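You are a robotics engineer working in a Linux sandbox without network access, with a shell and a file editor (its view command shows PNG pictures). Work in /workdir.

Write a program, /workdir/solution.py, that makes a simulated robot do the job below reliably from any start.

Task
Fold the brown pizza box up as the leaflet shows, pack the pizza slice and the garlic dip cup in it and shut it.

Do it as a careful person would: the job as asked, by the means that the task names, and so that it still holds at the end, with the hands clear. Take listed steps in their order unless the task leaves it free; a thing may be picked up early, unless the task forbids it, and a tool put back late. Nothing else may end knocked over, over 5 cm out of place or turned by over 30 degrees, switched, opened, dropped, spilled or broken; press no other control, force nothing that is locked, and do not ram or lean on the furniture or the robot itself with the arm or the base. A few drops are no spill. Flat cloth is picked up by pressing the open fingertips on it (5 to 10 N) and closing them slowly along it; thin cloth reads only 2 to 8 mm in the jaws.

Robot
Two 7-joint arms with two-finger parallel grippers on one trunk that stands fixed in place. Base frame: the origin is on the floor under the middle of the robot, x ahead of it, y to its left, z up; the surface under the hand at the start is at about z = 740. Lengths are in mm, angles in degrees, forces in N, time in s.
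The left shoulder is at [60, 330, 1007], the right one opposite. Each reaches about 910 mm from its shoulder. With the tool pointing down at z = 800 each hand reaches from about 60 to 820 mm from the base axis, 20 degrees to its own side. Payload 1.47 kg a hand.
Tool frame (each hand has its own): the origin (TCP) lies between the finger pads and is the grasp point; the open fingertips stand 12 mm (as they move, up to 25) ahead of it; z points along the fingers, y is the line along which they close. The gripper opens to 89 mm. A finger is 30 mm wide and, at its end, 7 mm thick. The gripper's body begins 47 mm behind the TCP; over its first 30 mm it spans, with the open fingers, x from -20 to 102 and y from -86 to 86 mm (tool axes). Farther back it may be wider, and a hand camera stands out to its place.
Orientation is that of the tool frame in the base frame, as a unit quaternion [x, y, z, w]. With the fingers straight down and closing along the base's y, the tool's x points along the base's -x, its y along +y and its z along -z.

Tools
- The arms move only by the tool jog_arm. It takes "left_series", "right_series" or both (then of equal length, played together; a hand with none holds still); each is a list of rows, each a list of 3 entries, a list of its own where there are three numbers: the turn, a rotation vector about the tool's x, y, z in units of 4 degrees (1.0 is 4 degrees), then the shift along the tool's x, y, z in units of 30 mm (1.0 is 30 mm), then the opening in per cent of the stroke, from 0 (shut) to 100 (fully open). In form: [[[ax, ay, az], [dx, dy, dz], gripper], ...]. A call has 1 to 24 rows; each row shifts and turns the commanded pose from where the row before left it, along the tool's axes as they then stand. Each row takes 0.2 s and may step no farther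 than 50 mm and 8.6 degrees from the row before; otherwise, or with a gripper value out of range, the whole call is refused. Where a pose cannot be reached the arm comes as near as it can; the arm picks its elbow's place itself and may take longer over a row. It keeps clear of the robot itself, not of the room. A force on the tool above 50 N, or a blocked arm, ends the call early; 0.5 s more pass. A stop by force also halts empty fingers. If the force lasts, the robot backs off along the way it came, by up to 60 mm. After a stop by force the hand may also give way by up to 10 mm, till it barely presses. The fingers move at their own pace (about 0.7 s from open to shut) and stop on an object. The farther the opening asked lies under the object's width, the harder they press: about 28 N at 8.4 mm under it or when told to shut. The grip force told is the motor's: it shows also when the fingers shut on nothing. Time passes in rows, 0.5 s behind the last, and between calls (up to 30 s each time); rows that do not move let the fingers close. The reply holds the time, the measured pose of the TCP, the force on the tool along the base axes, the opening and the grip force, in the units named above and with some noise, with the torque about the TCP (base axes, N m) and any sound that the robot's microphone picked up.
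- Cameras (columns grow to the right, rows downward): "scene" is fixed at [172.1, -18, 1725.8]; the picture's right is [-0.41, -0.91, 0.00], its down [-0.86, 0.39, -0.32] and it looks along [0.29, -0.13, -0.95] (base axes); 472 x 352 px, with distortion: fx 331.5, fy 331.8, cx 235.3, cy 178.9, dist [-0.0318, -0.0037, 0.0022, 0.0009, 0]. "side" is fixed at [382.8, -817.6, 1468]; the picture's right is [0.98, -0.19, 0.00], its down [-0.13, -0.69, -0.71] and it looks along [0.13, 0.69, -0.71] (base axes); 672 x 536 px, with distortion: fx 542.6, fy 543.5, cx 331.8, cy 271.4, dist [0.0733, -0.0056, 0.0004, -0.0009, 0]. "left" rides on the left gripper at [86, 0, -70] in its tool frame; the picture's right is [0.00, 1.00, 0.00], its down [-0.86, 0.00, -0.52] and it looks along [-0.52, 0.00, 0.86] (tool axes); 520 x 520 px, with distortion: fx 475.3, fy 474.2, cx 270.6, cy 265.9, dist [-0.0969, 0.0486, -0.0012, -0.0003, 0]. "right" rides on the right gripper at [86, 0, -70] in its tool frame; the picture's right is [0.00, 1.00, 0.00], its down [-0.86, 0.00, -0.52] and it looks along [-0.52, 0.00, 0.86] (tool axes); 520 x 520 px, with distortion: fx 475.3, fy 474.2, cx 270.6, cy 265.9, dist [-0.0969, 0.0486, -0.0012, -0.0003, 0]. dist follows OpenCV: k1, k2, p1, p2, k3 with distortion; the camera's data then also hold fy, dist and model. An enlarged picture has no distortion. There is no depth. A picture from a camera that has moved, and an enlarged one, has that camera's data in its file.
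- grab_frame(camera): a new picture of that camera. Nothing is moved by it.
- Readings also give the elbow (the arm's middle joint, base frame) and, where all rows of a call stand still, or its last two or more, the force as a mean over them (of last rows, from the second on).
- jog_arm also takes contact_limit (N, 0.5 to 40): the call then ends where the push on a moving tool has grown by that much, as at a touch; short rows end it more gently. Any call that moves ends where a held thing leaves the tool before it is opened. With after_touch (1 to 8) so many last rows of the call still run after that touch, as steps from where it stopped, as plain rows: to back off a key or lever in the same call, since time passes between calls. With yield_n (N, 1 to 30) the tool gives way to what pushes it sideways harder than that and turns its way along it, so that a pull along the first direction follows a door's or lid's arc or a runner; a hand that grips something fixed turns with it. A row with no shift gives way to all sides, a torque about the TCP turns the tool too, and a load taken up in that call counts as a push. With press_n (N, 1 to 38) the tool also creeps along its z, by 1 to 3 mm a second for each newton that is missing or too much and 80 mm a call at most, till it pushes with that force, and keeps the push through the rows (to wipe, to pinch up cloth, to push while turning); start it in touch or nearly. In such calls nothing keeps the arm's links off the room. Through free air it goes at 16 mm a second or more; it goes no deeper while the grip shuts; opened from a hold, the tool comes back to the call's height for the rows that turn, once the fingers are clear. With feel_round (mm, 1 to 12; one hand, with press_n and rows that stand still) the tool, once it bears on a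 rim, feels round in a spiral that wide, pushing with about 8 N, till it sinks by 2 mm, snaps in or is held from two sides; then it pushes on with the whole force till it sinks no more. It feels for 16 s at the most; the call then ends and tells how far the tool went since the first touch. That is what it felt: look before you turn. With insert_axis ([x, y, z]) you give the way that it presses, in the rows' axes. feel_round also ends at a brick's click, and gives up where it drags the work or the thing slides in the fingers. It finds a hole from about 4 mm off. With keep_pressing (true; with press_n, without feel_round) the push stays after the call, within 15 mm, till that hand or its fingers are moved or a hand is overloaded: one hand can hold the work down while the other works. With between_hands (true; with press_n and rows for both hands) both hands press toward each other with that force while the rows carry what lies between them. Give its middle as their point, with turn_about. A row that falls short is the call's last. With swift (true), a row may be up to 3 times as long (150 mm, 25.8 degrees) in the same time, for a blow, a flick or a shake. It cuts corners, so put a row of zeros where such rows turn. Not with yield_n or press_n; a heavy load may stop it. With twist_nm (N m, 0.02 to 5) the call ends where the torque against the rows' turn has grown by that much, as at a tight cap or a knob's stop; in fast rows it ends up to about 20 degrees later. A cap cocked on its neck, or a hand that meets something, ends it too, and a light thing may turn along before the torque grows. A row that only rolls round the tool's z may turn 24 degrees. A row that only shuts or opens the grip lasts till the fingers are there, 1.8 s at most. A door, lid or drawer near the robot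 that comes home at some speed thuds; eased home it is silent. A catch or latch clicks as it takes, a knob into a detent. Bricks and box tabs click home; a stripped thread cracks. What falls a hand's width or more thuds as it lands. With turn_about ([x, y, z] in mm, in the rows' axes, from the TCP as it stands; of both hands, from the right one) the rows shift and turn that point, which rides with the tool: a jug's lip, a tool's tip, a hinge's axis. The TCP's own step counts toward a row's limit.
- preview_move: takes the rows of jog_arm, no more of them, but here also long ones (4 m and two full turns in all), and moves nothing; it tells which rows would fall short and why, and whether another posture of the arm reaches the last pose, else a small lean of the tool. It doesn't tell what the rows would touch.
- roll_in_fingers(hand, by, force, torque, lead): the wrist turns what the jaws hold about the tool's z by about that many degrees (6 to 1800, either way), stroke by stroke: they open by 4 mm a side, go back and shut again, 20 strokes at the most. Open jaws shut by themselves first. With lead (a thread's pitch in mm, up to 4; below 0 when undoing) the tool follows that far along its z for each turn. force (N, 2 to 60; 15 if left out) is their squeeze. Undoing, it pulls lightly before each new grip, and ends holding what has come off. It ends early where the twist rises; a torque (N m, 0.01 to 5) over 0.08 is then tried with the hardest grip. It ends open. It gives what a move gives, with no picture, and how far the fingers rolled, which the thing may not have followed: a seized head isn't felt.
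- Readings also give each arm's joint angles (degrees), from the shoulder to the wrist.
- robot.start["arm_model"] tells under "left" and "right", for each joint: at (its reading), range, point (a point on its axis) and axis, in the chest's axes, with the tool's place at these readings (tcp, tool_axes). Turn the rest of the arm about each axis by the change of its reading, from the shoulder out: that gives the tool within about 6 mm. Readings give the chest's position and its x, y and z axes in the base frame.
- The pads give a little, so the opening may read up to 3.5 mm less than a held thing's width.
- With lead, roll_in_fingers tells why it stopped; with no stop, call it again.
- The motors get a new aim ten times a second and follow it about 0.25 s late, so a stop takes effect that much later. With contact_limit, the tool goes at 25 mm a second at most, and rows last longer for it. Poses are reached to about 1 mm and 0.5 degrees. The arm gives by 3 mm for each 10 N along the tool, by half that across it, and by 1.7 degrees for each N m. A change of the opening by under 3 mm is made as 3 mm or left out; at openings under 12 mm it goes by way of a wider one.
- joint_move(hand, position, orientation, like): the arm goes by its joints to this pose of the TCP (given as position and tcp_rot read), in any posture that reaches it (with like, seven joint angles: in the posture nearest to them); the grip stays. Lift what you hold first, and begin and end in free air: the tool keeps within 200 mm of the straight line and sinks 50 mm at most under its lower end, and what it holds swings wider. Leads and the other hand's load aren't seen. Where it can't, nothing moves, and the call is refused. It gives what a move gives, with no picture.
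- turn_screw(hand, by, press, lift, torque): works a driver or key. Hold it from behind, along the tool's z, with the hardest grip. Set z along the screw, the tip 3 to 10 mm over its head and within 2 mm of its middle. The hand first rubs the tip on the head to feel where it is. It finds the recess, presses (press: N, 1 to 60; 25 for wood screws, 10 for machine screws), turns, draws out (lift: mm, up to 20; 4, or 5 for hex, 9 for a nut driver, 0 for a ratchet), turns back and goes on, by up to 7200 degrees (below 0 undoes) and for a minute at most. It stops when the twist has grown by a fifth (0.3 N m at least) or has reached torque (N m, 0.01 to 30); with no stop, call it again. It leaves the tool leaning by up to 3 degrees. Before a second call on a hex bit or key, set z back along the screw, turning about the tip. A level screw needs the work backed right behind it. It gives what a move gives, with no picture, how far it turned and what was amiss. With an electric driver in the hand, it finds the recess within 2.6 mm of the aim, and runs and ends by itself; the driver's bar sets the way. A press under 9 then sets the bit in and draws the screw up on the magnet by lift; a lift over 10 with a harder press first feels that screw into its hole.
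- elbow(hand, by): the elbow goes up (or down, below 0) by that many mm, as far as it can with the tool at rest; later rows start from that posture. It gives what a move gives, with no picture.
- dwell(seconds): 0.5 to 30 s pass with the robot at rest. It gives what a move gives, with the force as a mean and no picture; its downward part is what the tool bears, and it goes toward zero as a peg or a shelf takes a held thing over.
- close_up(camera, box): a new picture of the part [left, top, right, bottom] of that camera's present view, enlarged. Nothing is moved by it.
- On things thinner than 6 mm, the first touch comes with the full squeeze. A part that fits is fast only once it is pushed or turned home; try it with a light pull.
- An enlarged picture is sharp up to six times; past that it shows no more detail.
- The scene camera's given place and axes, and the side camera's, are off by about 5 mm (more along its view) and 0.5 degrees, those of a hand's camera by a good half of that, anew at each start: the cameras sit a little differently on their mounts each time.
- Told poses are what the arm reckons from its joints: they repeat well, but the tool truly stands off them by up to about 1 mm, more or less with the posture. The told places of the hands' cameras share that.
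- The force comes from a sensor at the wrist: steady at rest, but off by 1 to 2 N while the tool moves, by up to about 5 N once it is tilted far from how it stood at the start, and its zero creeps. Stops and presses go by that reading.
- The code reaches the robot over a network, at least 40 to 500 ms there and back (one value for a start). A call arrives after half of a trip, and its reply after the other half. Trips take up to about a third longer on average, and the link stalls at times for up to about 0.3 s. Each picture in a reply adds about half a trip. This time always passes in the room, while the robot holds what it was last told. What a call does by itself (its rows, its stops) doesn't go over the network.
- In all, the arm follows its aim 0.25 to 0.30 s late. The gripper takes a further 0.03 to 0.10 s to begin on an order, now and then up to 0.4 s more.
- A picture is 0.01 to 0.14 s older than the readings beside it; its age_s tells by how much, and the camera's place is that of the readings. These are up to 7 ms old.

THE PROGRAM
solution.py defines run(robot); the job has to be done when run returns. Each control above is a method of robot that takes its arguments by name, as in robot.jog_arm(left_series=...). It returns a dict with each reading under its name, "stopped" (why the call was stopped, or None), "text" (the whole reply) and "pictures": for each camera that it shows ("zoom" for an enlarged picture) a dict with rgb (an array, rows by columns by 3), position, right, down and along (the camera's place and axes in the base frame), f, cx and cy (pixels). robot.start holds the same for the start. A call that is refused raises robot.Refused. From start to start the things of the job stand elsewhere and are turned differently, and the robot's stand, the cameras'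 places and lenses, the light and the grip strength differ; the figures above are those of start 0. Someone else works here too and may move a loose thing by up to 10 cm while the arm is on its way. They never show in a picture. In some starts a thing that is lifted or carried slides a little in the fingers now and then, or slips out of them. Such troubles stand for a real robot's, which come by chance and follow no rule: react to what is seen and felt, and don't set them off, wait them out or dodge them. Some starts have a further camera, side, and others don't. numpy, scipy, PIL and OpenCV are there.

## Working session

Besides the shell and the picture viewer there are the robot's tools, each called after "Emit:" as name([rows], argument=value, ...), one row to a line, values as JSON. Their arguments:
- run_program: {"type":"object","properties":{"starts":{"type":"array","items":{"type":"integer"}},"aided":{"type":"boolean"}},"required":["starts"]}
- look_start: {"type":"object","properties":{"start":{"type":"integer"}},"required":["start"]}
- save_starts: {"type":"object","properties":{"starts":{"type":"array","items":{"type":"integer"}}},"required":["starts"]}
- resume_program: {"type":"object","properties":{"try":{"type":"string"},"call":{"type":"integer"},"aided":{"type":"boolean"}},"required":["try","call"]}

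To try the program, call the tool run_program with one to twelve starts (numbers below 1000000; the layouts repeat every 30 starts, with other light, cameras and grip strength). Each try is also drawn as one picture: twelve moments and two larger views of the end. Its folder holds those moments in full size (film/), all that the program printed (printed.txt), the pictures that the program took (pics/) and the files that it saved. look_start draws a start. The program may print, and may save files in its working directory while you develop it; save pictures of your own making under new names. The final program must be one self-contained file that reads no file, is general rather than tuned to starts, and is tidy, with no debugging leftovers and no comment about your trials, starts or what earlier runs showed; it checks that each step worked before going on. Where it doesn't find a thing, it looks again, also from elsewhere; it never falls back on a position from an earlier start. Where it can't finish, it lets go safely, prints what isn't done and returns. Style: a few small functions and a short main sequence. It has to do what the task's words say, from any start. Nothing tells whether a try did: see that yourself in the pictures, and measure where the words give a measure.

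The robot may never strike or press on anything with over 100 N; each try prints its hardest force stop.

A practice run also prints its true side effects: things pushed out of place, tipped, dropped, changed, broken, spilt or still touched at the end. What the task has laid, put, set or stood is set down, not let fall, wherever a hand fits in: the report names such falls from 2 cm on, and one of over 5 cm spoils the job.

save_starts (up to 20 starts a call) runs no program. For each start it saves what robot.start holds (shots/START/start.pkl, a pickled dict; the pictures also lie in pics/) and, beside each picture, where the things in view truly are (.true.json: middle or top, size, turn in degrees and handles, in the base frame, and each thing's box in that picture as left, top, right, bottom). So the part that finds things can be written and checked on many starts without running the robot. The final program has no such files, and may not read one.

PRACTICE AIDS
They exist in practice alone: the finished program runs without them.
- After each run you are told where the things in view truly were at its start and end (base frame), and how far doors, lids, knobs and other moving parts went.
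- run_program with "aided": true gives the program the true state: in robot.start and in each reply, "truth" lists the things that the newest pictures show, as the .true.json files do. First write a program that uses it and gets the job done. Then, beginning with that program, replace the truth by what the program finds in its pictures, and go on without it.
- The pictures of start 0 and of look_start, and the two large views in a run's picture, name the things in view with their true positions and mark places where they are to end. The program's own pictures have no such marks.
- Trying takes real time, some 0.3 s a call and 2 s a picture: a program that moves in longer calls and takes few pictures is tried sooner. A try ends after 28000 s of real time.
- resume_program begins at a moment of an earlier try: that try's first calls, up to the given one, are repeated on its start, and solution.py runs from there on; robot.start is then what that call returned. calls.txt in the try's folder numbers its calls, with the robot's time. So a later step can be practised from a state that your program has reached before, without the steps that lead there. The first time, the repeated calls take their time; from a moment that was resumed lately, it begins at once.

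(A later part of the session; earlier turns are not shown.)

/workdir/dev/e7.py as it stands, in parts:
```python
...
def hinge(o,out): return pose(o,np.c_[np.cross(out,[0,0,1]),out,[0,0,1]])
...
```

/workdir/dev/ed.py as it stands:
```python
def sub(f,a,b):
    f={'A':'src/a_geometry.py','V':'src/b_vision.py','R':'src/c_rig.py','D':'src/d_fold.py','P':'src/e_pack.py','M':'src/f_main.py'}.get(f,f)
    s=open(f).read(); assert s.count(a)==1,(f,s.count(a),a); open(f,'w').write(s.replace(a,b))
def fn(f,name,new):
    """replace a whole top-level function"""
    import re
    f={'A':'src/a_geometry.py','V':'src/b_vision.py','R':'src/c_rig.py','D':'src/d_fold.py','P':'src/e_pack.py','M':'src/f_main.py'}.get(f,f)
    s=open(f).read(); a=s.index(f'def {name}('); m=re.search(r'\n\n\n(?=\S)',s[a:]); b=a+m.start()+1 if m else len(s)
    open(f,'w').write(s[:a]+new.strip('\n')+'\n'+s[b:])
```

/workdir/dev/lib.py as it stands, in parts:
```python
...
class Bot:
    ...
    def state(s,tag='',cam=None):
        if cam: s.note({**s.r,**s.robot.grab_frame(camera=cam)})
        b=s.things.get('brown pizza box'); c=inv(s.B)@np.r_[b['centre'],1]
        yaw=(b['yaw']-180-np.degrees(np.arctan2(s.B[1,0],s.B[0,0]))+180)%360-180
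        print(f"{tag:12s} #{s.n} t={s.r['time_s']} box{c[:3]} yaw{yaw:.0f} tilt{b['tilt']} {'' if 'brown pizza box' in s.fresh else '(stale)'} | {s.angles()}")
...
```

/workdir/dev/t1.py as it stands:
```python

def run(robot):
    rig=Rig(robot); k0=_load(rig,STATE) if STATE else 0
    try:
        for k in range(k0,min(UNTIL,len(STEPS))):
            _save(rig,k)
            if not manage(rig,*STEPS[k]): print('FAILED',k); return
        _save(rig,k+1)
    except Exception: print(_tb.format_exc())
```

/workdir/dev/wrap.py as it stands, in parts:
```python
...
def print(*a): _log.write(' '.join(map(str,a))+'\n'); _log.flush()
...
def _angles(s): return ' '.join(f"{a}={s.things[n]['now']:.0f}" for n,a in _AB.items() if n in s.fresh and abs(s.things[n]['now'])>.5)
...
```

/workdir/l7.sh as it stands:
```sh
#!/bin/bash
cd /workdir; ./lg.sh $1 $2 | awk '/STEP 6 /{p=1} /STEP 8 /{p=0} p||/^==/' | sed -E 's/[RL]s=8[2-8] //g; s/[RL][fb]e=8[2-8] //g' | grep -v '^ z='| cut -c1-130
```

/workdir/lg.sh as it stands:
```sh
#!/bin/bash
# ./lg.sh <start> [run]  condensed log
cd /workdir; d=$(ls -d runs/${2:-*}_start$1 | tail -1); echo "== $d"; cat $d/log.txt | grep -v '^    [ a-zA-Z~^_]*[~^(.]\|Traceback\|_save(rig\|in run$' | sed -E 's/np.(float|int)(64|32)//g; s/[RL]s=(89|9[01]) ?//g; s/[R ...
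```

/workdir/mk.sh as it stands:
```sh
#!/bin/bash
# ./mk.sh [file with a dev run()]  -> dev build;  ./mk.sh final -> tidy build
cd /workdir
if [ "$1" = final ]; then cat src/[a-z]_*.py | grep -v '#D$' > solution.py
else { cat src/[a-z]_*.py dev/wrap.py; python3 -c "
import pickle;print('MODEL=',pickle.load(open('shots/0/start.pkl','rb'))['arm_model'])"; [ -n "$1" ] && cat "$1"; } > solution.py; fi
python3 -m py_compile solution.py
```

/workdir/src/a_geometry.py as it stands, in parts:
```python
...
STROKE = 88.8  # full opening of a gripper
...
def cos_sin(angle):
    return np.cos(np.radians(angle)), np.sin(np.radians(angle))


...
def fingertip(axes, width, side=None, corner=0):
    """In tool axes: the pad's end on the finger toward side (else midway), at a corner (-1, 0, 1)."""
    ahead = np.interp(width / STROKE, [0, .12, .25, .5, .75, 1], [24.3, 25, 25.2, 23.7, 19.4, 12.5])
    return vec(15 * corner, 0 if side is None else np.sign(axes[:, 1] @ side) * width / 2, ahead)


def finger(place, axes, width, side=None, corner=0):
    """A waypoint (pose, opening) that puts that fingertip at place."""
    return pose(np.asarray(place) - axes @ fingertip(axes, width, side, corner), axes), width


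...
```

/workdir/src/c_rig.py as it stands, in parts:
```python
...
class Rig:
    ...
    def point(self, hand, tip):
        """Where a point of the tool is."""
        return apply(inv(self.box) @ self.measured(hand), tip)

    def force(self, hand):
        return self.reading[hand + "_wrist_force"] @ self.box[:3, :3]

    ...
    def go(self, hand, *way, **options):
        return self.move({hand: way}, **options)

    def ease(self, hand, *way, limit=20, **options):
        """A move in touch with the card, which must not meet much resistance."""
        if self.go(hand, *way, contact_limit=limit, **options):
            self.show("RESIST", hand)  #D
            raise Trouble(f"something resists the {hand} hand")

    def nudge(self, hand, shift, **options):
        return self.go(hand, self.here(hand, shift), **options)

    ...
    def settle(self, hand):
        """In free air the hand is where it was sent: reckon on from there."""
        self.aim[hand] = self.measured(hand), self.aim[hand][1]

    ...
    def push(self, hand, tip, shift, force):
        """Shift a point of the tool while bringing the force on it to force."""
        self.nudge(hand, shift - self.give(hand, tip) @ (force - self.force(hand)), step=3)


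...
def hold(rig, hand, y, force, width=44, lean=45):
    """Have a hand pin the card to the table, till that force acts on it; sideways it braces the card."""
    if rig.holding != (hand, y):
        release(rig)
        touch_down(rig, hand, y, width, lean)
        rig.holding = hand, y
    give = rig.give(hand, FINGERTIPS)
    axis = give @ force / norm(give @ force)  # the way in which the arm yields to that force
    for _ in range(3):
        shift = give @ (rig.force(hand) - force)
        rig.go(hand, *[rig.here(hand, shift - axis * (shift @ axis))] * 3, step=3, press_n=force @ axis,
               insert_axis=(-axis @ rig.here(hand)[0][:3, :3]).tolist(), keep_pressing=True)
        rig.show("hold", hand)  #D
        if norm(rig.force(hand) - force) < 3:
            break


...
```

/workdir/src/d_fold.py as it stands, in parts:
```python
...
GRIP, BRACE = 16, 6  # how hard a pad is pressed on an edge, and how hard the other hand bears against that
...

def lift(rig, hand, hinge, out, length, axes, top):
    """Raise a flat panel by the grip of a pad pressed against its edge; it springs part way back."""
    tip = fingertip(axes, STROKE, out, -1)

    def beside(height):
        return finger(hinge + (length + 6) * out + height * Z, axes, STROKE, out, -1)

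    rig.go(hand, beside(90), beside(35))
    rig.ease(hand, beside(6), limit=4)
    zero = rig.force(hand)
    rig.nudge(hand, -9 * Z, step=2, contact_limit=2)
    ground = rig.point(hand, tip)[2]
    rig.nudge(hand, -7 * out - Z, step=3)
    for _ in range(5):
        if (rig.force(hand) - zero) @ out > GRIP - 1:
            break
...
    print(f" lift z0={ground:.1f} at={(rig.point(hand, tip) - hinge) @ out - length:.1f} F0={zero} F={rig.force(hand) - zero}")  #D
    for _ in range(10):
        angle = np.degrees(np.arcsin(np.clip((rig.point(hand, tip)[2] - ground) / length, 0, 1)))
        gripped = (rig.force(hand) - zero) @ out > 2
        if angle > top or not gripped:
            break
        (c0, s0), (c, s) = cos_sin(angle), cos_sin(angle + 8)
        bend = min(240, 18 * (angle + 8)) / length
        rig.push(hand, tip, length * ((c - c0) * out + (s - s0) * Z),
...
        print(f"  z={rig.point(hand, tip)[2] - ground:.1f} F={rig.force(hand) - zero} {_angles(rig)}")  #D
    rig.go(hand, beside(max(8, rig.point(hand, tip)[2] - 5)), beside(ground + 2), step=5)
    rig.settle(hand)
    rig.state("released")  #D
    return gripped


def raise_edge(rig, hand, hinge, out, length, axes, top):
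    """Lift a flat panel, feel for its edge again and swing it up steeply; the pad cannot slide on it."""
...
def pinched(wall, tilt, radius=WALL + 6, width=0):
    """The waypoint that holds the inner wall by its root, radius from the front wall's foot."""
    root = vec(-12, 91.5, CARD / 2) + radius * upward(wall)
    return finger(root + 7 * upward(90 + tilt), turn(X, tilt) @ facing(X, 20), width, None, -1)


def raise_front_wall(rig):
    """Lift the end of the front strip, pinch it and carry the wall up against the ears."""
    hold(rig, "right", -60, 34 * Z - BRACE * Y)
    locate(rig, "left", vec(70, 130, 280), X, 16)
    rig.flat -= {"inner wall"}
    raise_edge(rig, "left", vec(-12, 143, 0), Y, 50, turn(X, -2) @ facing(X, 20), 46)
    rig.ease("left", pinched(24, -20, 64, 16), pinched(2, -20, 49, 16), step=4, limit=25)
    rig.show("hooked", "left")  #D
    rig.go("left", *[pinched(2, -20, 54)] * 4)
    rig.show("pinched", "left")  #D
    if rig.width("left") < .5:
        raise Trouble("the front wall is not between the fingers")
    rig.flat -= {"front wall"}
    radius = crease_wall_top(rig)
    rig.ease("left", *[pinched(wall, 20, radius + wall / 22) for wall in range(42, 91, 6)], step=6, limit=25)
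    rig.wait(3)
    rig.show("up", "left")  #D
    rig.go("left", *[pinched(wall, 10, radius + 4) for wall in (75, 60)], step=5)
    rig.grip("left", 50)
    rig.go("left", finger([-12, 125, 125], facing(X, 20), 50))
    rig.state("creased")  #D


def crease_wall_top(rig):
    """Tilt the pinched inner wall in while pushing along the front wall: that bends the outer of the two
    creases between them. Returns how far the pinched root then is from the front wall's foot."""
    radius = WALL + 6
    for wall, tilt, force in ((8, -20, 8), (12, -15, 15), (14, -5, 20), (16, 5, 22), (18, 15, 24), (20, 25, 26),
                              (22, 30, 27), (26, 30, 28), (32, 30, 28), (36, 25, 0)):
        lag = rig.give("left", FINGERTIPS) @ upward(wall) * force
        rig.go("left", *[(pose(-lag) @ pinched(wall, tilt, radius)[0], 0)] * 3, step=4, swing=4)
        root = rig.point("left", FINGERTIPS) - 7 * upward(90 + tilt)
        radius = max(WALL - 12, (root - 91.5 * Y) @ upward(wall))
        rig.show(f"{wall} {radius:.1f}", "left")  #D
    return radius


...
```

```bash
cd /workdir; ./l7.sh 28
```

```text
== runs/070_start28
STEP 6 front wall #155 t=276 at [521.8 -123.3] 0
hold R p[-2.4 -66.8 29.1] F[-0.5 -4. 34.5] g46.8 | 
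locate 81 #158 t=280 box[0.8 0.] yaw-0.2 | 
 lift z0=0.1 at=-1.5 F0=[0.5 0.3 0.1] F=[-1.6 16.4 4.1]
released #169 t=299 box[1.8 -2.] yaw-0.2 | fw=1 iw=19 
edge L p[-1.4 144.4 20.1] F[0.3 0.7 0.] g88.8 | iw=19 
hook L p[-0.9 115. 54.8] e[0.5 1.9 0.4] F[-1.2 4.1 1.9] g88.8 | fw=6 wt=13 iw=54 
hooked L p[-7.4 153. 36.6] e[-0.9 0.4 0.] F[0.2 2.3 0.1] g16.0 | fw=6 wt=7 iw=50 
pinched L p[-6.3 154.4 36.6] e[-0.1 -3. 0.6] F[1.9 -2.9 0.] g3.2 | fw=8 wt=9 iw=52 
8 50.5 L p[-6.6 153.1 41.9] e[1. 1. -0.5] F[2. 2.5 -0.6] g3.2 | fw=14 wt=9 iw=47 
12 50.7 L p[-6.6 149.4 45.7] e[2.5 9.1 -0.4] F[-0.6 13.6 2.3] g3.2 | fw=17 wt=10 iw=49 
14 50.9 L p[-6.9 143. 48.7] e[3. 12.4 -0.2] F[-0.7 18.3 6.5] g3.2 | fw=19 wt=12 iw=54 
16 51.1 L p[-6.7 136. 51.9] e[3.4 13.7 1.3] F[0.4 19. 7.4] g3.2 | fw=23 wt=15 iw=59 
18 51.3 L p[-6.5 129.6 52.4] e[4.2 15.5 1.5] F[-0. 21. 8.9] g3.2 | fw=24 wt=22 iw=61 
20 50.2 L p[-6.6 122. 51.7] e[4.8 15.7 2.1] F[1.8 19.5 8.8] g3.2 | fw=23 wt=49 iw=45 
22 48.4 L p[-6.7 117.4 50.1] e[5.1 15.9 2.] F[1.6 20. 8.7] g3.2 | fw=22 wt=69 iw=31 
26 47.2 L p[-6.6 115.7 50.6] e[5.6 17. 1.7] F[1.7 21.7 8.9] g3.2 | fw=23 wt=76 iw=23 
32 46.9 L p[-6.7 113.9 53.3] e[5.8 17.2 2.2] F[1.8 21.6 9.1] g3.2 | fw=27 wt=77 iw=19 
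36 48.6 L p[-6.8 116.4 59.4] e[-0.6 1.8 -1.2] F[0.9 2.9 -1.7] g2.8 | fw=32 wt=54 iw=29 
up L p[-5.9 80.6 86.3] e[0.3 1.1 -0.5] F[1.7 2.8 -6.4] g2.8 | fw=84 wt=17 iw=8 bw=2
creased #188 t=337 box[1.8 -3.] yaw0.8 | fw=45 wt=30 iw=20 bw=1 lid=-1
STEP 7 inner wall #188 t=337 at [521.2 -123.] 0
hold R p[-0.7 -69.5 28.6] F[0.2 -0.5 34.4] g47.2 | fw=45 wt=30 iw=20 bw=1 lid=-1
locate 20 #191 t=339 box[1.1 -0.3] yaw0.5 | fw=45 wt=30 iw=20 bw=1 lid=-1
56 70 L p[-4.5 132.8 84.3] e[1.6 -0.4 -0.4] F[0. 1.1 -0.1] g42.5 | fw=60 wt=42 iw=27 bw=1 lid=-1
63 94 L p[-4.6 115.2 74.5] e[1.5 0.4 0.4] F[0.1 1.2 1.5] g42.5 | fw=67 wt=55 iw=35 bw=1 lid=-1
75 83 L p[-5.1 103.9 78.3] e[1.1 0.3 0.] F[0.4 0.9 0.2] g38.5 | fw=73 wt=52 iw=35 bw=1 lid=-1
87 72 L p[-4.7 94.9 79.2] e[1.5 1.2 0.2] F[0.9 2.4 1.5] g38.5 | fw=84 wt=45 iw=31 bw=1 lid=-1
87 90 L p[-5.1 87.7 74.1] e[1. 0. 0.7] F[1.3 1.2 1.9] g38.5 | fw=86 wt=54 iw=37 bw=1 lid=-1
87 105 L p[-5.3 82.6 68.7] e[0.9 -0.3 0.9] F[0.7 0.1 2.5] g38.5 | fw=88 wt=60 iw=44 bw=1 lid=-1
87 120 L p[-5.8 77.9 60.] e[0.3 -0.5 1.] F[0.3 -0. 2.5] g41.5 | Rfe=94 Lfe=94 fw=90 wt=69 iw=50 bw=1 lid=-1
88 132 L p[-5.2 75.8 53.5] e[0.9 -0.2 0.9] F[-0.2 -0.5 2.6] g38.8 | fw=88 wt=77 iw=54 bw=1 lid=-1
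88 145 L p[-5.2 76.6 47.7] e[1. -0.3 1.3] F[0.6 -0.3 3.1] g36.5 | fw=88 wt=88 iw=56 bw=1 lid=-1
89 158 L p[-5.5 78.5 41.6] F[2. -1.2 -0.1] g33.2 | fw=89 wt=93 iw=63 bw=1 lid=-1
w29 L p[-5.4 79.3 42.] e[0.1 -0.2 0.2] F[-0.7 0.5 0.2] g30.8 | fw=89 wt=94 iw=65 bw=1 lid=-1
w25 L p[-5.5 79.7 42.5] e[0. -1.7 0.3] F[0.4 -2.6 -0.6] g28.8 | fw=90 wt=90 iw=70 bw=1 lid=-1
w21 L p[-5.5 80.4 42.9] e[0. -2.2 0.4] F[-0.5 -2.7 0.1] g25.5 | fw=90 wt=80 iw=84 bw=1 lid=-1
w17 L p[-5.6 82. 43.6] e[-0.1 -2.3 0.8] F[-0.8 -2.3 0.3] g22.5 | fw=90 wt=74 iw=95 bw=1 lid=-1
w13 L p[-5.2 85.4 44.1] e[0.3 -0.3 1.] F[-1.5 -1. 3.2] g15.5 | fw=90 wt=69 iw=110 bw=1 lid=-1
w9 L p[-5.4 86. 44.] e[0.1 -3.2 0.1] F[1.3 -4.6 -0.3] g14.8 | fw=90 wt=70 iw=110 bw=1 lid=-1
open L p[-5.8 86. 44.3] e[-0.3 -3.2 0.4] F[0.3 0.1 -0.3] g35.2 | fw=90 wt=74 iw=105 bw=1 lid=-1
 >> heard: click, click
top L p[-3.2 88.3 78.2] F[0.3 0.4 -0.2] g0.0 | fw=90 wt=81 iw=98 bw=1 lid=-1
```

```bash
cd /workdir; ./lg.sh 16 068 | sed -n '2,28p' | cut -c1-140; ./lg.sh 0 068 | sed -n '124,132p;143,147p' | cut -c1-140; grep -h "^hold" runs/068_start{0,7,21}/log.txt | sed -E 's/\|.*//; s/  +/ /g; s/e\[[^]]*\]//' | head -40
```

```text
STEP 0 make room #0 t=0 at [450. -115.] 0
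survey 156 #8 t=11 box[3.1 1.1] yaw0.5 | 
place ((38.25), (450), (-230), 0, (44.0))
locate 112 #10 t=19 box[2.1 1.7] yaw0.4 | 
press L p[-0.3 127.3 29.5] F[0.1 3.5 10.9] g50.9 R p[0.4 -263.2 29.6] F[-1.2 2.7 10.1] g50.2 | 
slid L p[157.6 122.8 29.7] F[-4.1 -0.9 7.8] g50.9 R p[-14.2 -225.6 29.2] F[2.2 0.3 10.8] g50.5 | 
slid #25 t=54 box[-52.6 -22.4] yaw15.3 | 
survey 110 #33 t=68 box[3.3 1.9] yaw-0.3 | 
place ((38.25), (450), (-230), 0, (44.0))
locate 116 #35 t=75 box[2.1 1.6] yaw-0.4 | 
press L p[0.7 127.9 29.5] F[-1.4 2.8 9.9] g50.5 R p[0.6 -263.3 29.6] F[-1.9 2.3 11.4] g50.5 | 
slid L p[74.7 126.1 29.7] F[-4.3 -1.3 7.6] g50.5 R p[-8. -254.2 29.4] F[1.6 -0.4 8.9] g50.5 | 
slid #50 t=109 box[-23.3 -5.2] yaw7.5 | 
survey 101 #58 t=124 box[3.6 1.4] yaw0.5 | 
place ((38.25), (450), (-230), 0, (44.0))
STEP 1 calibrate the cameras #58 t=124 at [433.6 -232.7] 4
calib 679 {'left': array([0.2, -1.4, -6.7, -0.1, 0.1, 0.4]), 'right': array([0.3, -0.7, -2.3, -0. , 0.2, 0.3])} #67 t=143 box[-0.3 1.2] yaw0
STEP 2 near side wall #67 t=143 at [437.3 -232.2] 4
hold L p[-0.9 40.3 30.3] F[2. -1.2 20.1] g37.6 | 
hold L p[-2.9 39.7 29.7] F[3.3 -0.5 31.2] g38.8 | 
locate 41 #75 t=163 box[-0.4 1.6] yaw0.7 | 
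 standing 48
 lift z0=0.2 at=-1.4 F0=[0.4 -0. 0.] F=[-15.8 -0.4 4.6]
 z=7.2 F=[-13.2 -0.9 -0.6] Rs=9
 stopped: stopped in row 3 (left hand): the force on the tool passed its limit at 50 N (the readings are from after the 
near side wall: stopped in row 3 (left hand): the force on the tool passed its limit at 50 N (the readings are from after the stop); the com
TROUBLE #83 t=179 box[3.6 1.3] yaw1.7 | 
TROUBLE #224 t=382 box[-0.8 0.3] yaw0.6 | Ls=88 Lfe=85 fw=47 wt=1 iw=67 
 >> left hand out of reach, approached as far as the arm can: row 1 (row 1: joint 6 at its end (1 is at the shoulder); short by 7.0 mm and 0
survey 37 #238 t=404 box[-0.4 -0.2] yaw0.6 | 
hold R p[0.5 -66.9 29.2] F[-1.6 -1. 31.4] g46.4 | Ls=88 Lfe=85 fw=47 wt=1 iw=67 
hold R p[0.2 -66.8 29.1] F[0.2 0.2 33.4] g46.8 | Ls=88 Lfe=85 fw=47 wt=1 iw=67 
locate 20 #246 t=425 box[-0.7 0.8] yaw0.4 | Ls=88 Lfe=85 fw=47 wt=1 iw=67 
56 70 L p[-5.3 132.3 84.9] e[0.7 -0.9 0.2] F[0.5 0.1 -0.1] g42.4 | Ls=86 fw=61 wt=1 iw=71 
63 94 L p[-5.5 113.9 75.4] e[0.6 -0.8 1.3] F[0.8 0.8 1.5] g42.4 | Ls=86 fw=72 wt=4 iw=88 
75 83 L p[-6.4 102.9 78.9] e[-0.3 -0.7 0.6] F[0.3 0.1 0.5] g38.4 | Ls=86 fw=75 wt=3 iw=86 
w17 L p[-6.2 78.2 40.5] e[0.1 -2.8 -0.4] F[2.9 -5.1 -0.1] g32.8 | fw=90 wt=13 iw=137 
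w13 L p[-6.3 78.3 40.4] e[0. -2.7 -0.5] F[3. -5. -0.2] g32.5 | fw=90 wt=13 iw=138 
w9 L p[-6.1 78.6 40.1] e[0.2 -2.6 -0.9] F[2.7 -4.7 -0.2] g32.5 | fw=90 wt=13 iw=138 
open L p[-6.9 77.9 39.9] e[-0.7 -3.3 -1.1] F[-0.8 -2.3 -0.2] g40.4 | fw=88 wt=6 iw=132 
 stopped: stopped in row 2 (right hand): the force on the tool passed its limit at 54 N (the readings are from after the
hold L p[-1.4 40.2 30.7]  F[ 3.2 -1.6 18.8] g37.2 
hold L p[-2.6 40. 30.5]  F[ 3.7 0. 30.6] g38.4 
hold L p[-4.1 40.5 30.2]  F[-2.6 -0.9 32.4] g38.0 
hold L p[-3.6 40.3 30.1]  F[-4.2 -0.9 33.1] g38.0 
hold R p[ -0.3 -66.8 29.2]  F[ 0.4 2.6 31.1] g45.6 
hold R p[ -0.5 -66.6 29.1]  F[-0.4 -0.2 34.5] g46.0 
hold R p[ -1.5 -67.4 29. ]  F[-1.3 -0.6 34.4] g46.0 
hold R p[ -1.8 -66.8 28.8]  F[ 0.3 -4.1 33.9] g46.8 
hold R p[ -2. -68.9 28.8]  F[-0.8 -0.7 34.2] g46.8 
hold R p[ 0.5 -66.9 29.2]  F[-1.6 -1. 31.4] g46.4 
hold R p[ 0.2 -66.8 29.1]  F[ 0.2 0.2 33.4] g46.8 
hold R p[ -0.4 -69.6 29.2]  F[-0.5 -0.8 31.7] g46.0 
hold L p[-1.8 40.3 29.9]  F[ 2.6 0.8 21.3] g37.2 
hold L p[-2.8 40.1 29.5]  F[ 4. 1.2 30.9] g38.4 
hold L p[-4.6 41. 29.4]  F[-2.3 -1.9 32.1] g37.6 
hold L p[-4. 41.1 29.3]  F[-4.3 -0.8 33.3] g38.0 
hold R p[ -0.4 -65.9 29.2]  F[-0.4 0.4 32.3] g46.0 
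hold R p[ -1.8 -67.2 29. ]  F[ 0.5 -0.2 34.4] g46.4 
hold R p[ -2.6 -66.4 28.9]  F[ 0.4 -4.3 35.2] g47.2 
hold R p[ -2.6 -68.6 28.9]  F[ 0.3 -0.4 34.8] g46.0 
hold R p[ -0.3 -69.1 29.2]  F[-1.3 0.1 32.1] g46.0 
hold R p[ -2.2 -67.1 29.3]  F[-2.1 0. 32. ] g45.6 
hold L p[-2.2 40. 30.2]  F[ 2. 0.1 20.4] g38.0 
hold L p[-3.8 39.8 29.6]  F[ 4.6 -0.5 31. ] g39.3 
hold L p[-4.6 40.7 29.7]  F[-2.2 -0.9 31.5] g38.3 
hold L p[-3.6 41. 29.4]  F[-5.8 -0.6 32.4] g38.9 
hold R p[ -0.4 -67. 29. ]  F[-1.4 -1.1 32.8] g46.5 
hold R p[ -0.1 -66.8 28.9]  F[-0.3 -0.2 33.6] g46.9 
hold R p[ -0.8 -66.7 28.9]  F[-0.5 -5.5 33.6] g47.5 
hold R p[ -0.4 -69.1 28.8]  F[-0.3 0.2 33.6] g46.5 
hold R p[ -2.9 -67.3 29.2]  F[-0.8 -0. 33.7] g46.9 
hold R p[ -0.2 -65.9 29.3]  F[-2. 0.4 33.6] g46.5 
```

```bash
cd /workdir; cat > /tmp/e.py <<'E'
import sys,re; sys.path.insert(0,'dev')
from ed import *
sub('D','radius + wall / 22','radius + wall / 45')
sub('D','pinched(wall, 10, radius + 4)','pinched(wall, 10, radius + 2)')
sub('D','''((8, -20, 8), (12, -15, 15), (14, -5, 20), (16, 5, 22), (18, 15, 24), (20, 25, 26),
                              (22, 30, 27), (26, 30, 28), (32, 30, 28), (36, 25, 0))''','''((8, -20, 8), (12, -15, 16), (14, -5, 22), (16, 5, 25), (18, 15, 27), (20, 25, 29),
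                              (22, 30, 30), (26, 30, 30), (32, 30, 30), (36, 25, 0))''')
sub('R','(shift @ axis))] * 3, step=3','(shift @ axis))] * 5, step=3')
fn('D','lift','''
def lift(rig, hand, hinge, out, length, axes, top):
    """Raise a flat panel by the grip of a pad pressed against its edge; it springs part way back."""
    tip = fingertip(axes, STROKE, out, -1)
    closer = .6 * (rig.holding[1] - hinge[1]) * Y * abs(out[0])  # a push far off the pin would turn the card

    def beside(height, shift=closer):
        return finger(hinge + shift + (length + 6) * out + height * Z, axes, STROKE, out, -1)

    rig.go(hand, beside(90), beside(35))
    rig.ease(hand, beside(6), limit=4)
    zero = rig.force(hand)
    rig.nudge(hand, -9 * Z, step=2, contact_limit=2)
    ground = rig.point(hand, tip)[2]
    rig.nudge(hand, -7 * out - Z, step=3)
    for _ in range(5):
        if (rig.force(hand) - zero) @ out > GRIP - 1 or (rig.point(hand, tip) - hinge) @ out < length - 8:
            break
        rig.push(hand, tip, -out, zero + GRIP * out + 2 * Z)
    print(f" lift z0={ground:.1f} at={(rig.point(hand, tip) - hinge) @ out - length:.1f} F0={zero} F={rig.force(hand) - zero}")  #D
    for _ in range(10):
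        angle = np.degrees(np.arcsin(np.clip((rig.point(hand, tip)[2] - ground) / length, 0, 1)))
        gripped = (rig.force(hand) - zero) @ out > 2
        if angle > top or not gripped:
            break
        (c0, s0), (c, s) = cos_sin(angle), cos_sin(angle + 8)
        bend = min(240, 18 * (angle + 8)) / length
        rig.push(hand, tip, length * ((c - c0) * out + (s - s0) * Z),
                 zero + (GRIP * c + bend * s) * out + (GRIP * s - bend * c) * Z)
        print(f"  z={rig.point(hand, tip)[2] - ground:.1f} F={rig.force(hand) - zero} {_angles(rig)}")  #D
    rig.go(hand, beside(max(8, rig.point(hand, tip)[2] - 5)), beside(10, 0 * Y), beside(ground + 2, 0 * Y), step=5)
    rig.settle(hand)
    rig.state("released")  #D
    return gripped
''')
E
python3 /tmp/e.py;  ./mk.sh dev/t1.py; for s in 28 16 21 "(380,-60,0)" "(540,-250,0)"; do FAST=1 python3 dev/mock2.py $s 2>&1 | tail -3 | cut -c1-400; done; sed -n 1,200p dev/mock2.py | grep -n "close" | head
```

```text
28 calls 418 time 635 close  short []
16 calls 392 time 603 close  short []
21 calls 417 time 633 close  short []
(380,-60,0) calls 368 time 566 close  short [(142, 'left short by 17 q=[173. -72. -95. 127.  82. -80. -59.]'), (143, 'left short by 33 q=[173. -72. -96. 126.  84. -80. -62.]'), 144, 145, 146, 147, 148, 149, 150, 151, 152, 153, 154, 155, 159, 176, 177]
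(540,-250,0) calls 367 time 567 close  short [(159, 'left short by 22 q=[ 51.  53. -13.  16.   4. 103.  44.]'), (215, 'left short by 42 q=[ 46.  78.  28.  32.   0.  38. -47.]'), 216, 217, 218, 219, 220, 242, 243, 244, 266, 267, 268, 290, 291, 292, 293, 296, 308, 310, 311, 312, 313, 315, 317, 329, 330, 332, 333, 334, 335]
39:        print(a,'calls',m.n,'time',round(m.t),'close',clearance(m) if not os.environ.get('FAST') else '','short',m.short)
```

```bash
cd /workdir; cat dev/mock2.py; nproc; time (python3 dev/mock2.py 28 2>&1 | tail -3 | cut -c1-600)
```

```text
"""dry run of the new program: kinematics only, vision and touch faked"""
import sys;sys.path.insert(0,'/workdir/dev')
from mock import *
os.makedirs('/tmp/mock',exist_ok=True); os.chdir('/tmp/mock')
def dry(n,place=None,entry='run'):
    g={}; exec(compile(open('/workdir/solution.py').read(),'solution','exec'),g); m=Mock(n); b=[t for t in m.truth if t['name']=='brown pizza box'][0]
    T0=g['on_table'](*b['centre'][:2],b['yaw']-180) if place is None else g['on_table'](*place[:3]); st={'box':None,'k':0}
    def find_box(brown,flat):
        return T0 if st['box'] is None else st['rig'].box
    def best_place(brown,box,flat):
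        st['box']=1
        if place is not None: return box if 'slots' in flat or len(place)<4 else g['on_table'](place[0],place[3],place[2])
        return g['on_table'](450,-115,0)
    def standing(*a): st['k']+=1; return 90 if st['k']%2==0 else 30
    def find_packed(p,b,name):
        st[name]=st.get(name,0)+1; return np.zeros((200*(st[name]>1),3))
    def find_food(p,b,name):
        t=[t for t in m.truth if t["name"].endswith(name)][0]; return g["on_table"](*t["centre"][:2],t["yaw"]+90)
    class Pic:
        def at(s,p,*a): return np.zeros(np.shape(p)[:-1])
    R=g['Rig']; mv=R.move
    def move(s,ways,**k):
        st['rig']=s
        try: r=mv(s,ways,**k)
        except g['Trouble'] as e: r=False
        s.heard='click click'
        return r or k.get('contact_limit') in(2,3,8)
    R.move=move; R.picture=lambda s,h:(s.call('dwell',seconds=0),Pic())[1]; w=R.width; R.width=lambda s,h:max(w(s,h),8)
    lf=g['lift']; g['lift']=lambda *a:(lf(*a),True)[1]
    g.update(find_box=find_box,best_place=best_place,standing=standing,table_map=lambda *p:None,find_food=find_food,find_packed=find_packed,fit_box=lambda p,box,*a,**k:(box,999))
    g.update(st.get('extra',{})); 
    if 'MOCK' in g: g['MOCK'](g,m)
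    g[entry](m); g['_log'].flush(); L=open('log.txt').read()
    if 'Traceback' in L: print(L[L.index('Traceback'):][:900])
    return m
if __name__=='__main__':
    for a in sys.argv[1:]:
        p=eval(a); m=dry(p) if isinstance(p,int) else dry(1,p)
        print(a,'calls',m.n,'time',round(m.t),'close',clearance(m) if not os.environ.get('FAST') else '','short',m.short)
2
28 calls 418 time 635 close {52: 8, 54: 14, 56: 8, 57: 8, 59: 13, 60: 10, 61: 6, 62: 6, 63: 4, 64: 1, 65: 1, 67: 7, 76: 12, 77: 13, 80: 7, 81: 8, 83: 12, 84: 12, 85: 6, 86: 6, 87: 4, 88: 1, 89: 1, 91: 6, 273: 5, 275: 11, 276: 6, 277: 2, 278: 4, 280: 7, 281: 9, 282: 5, 283: 3, 284: 3, 285: 3, 286: 3, 288: 7, 297: 5, 299: 11, 300: 6, 301: 2, 302: 2, 304: 7, 305: 9, 306: 5, 307: 3, 308: 3, 309: 3, 310: 3, 312: 7, 328: 8, 329: 9} short []
real	0m11.576s
user	0m11.609s
sys	0m0.162s
```

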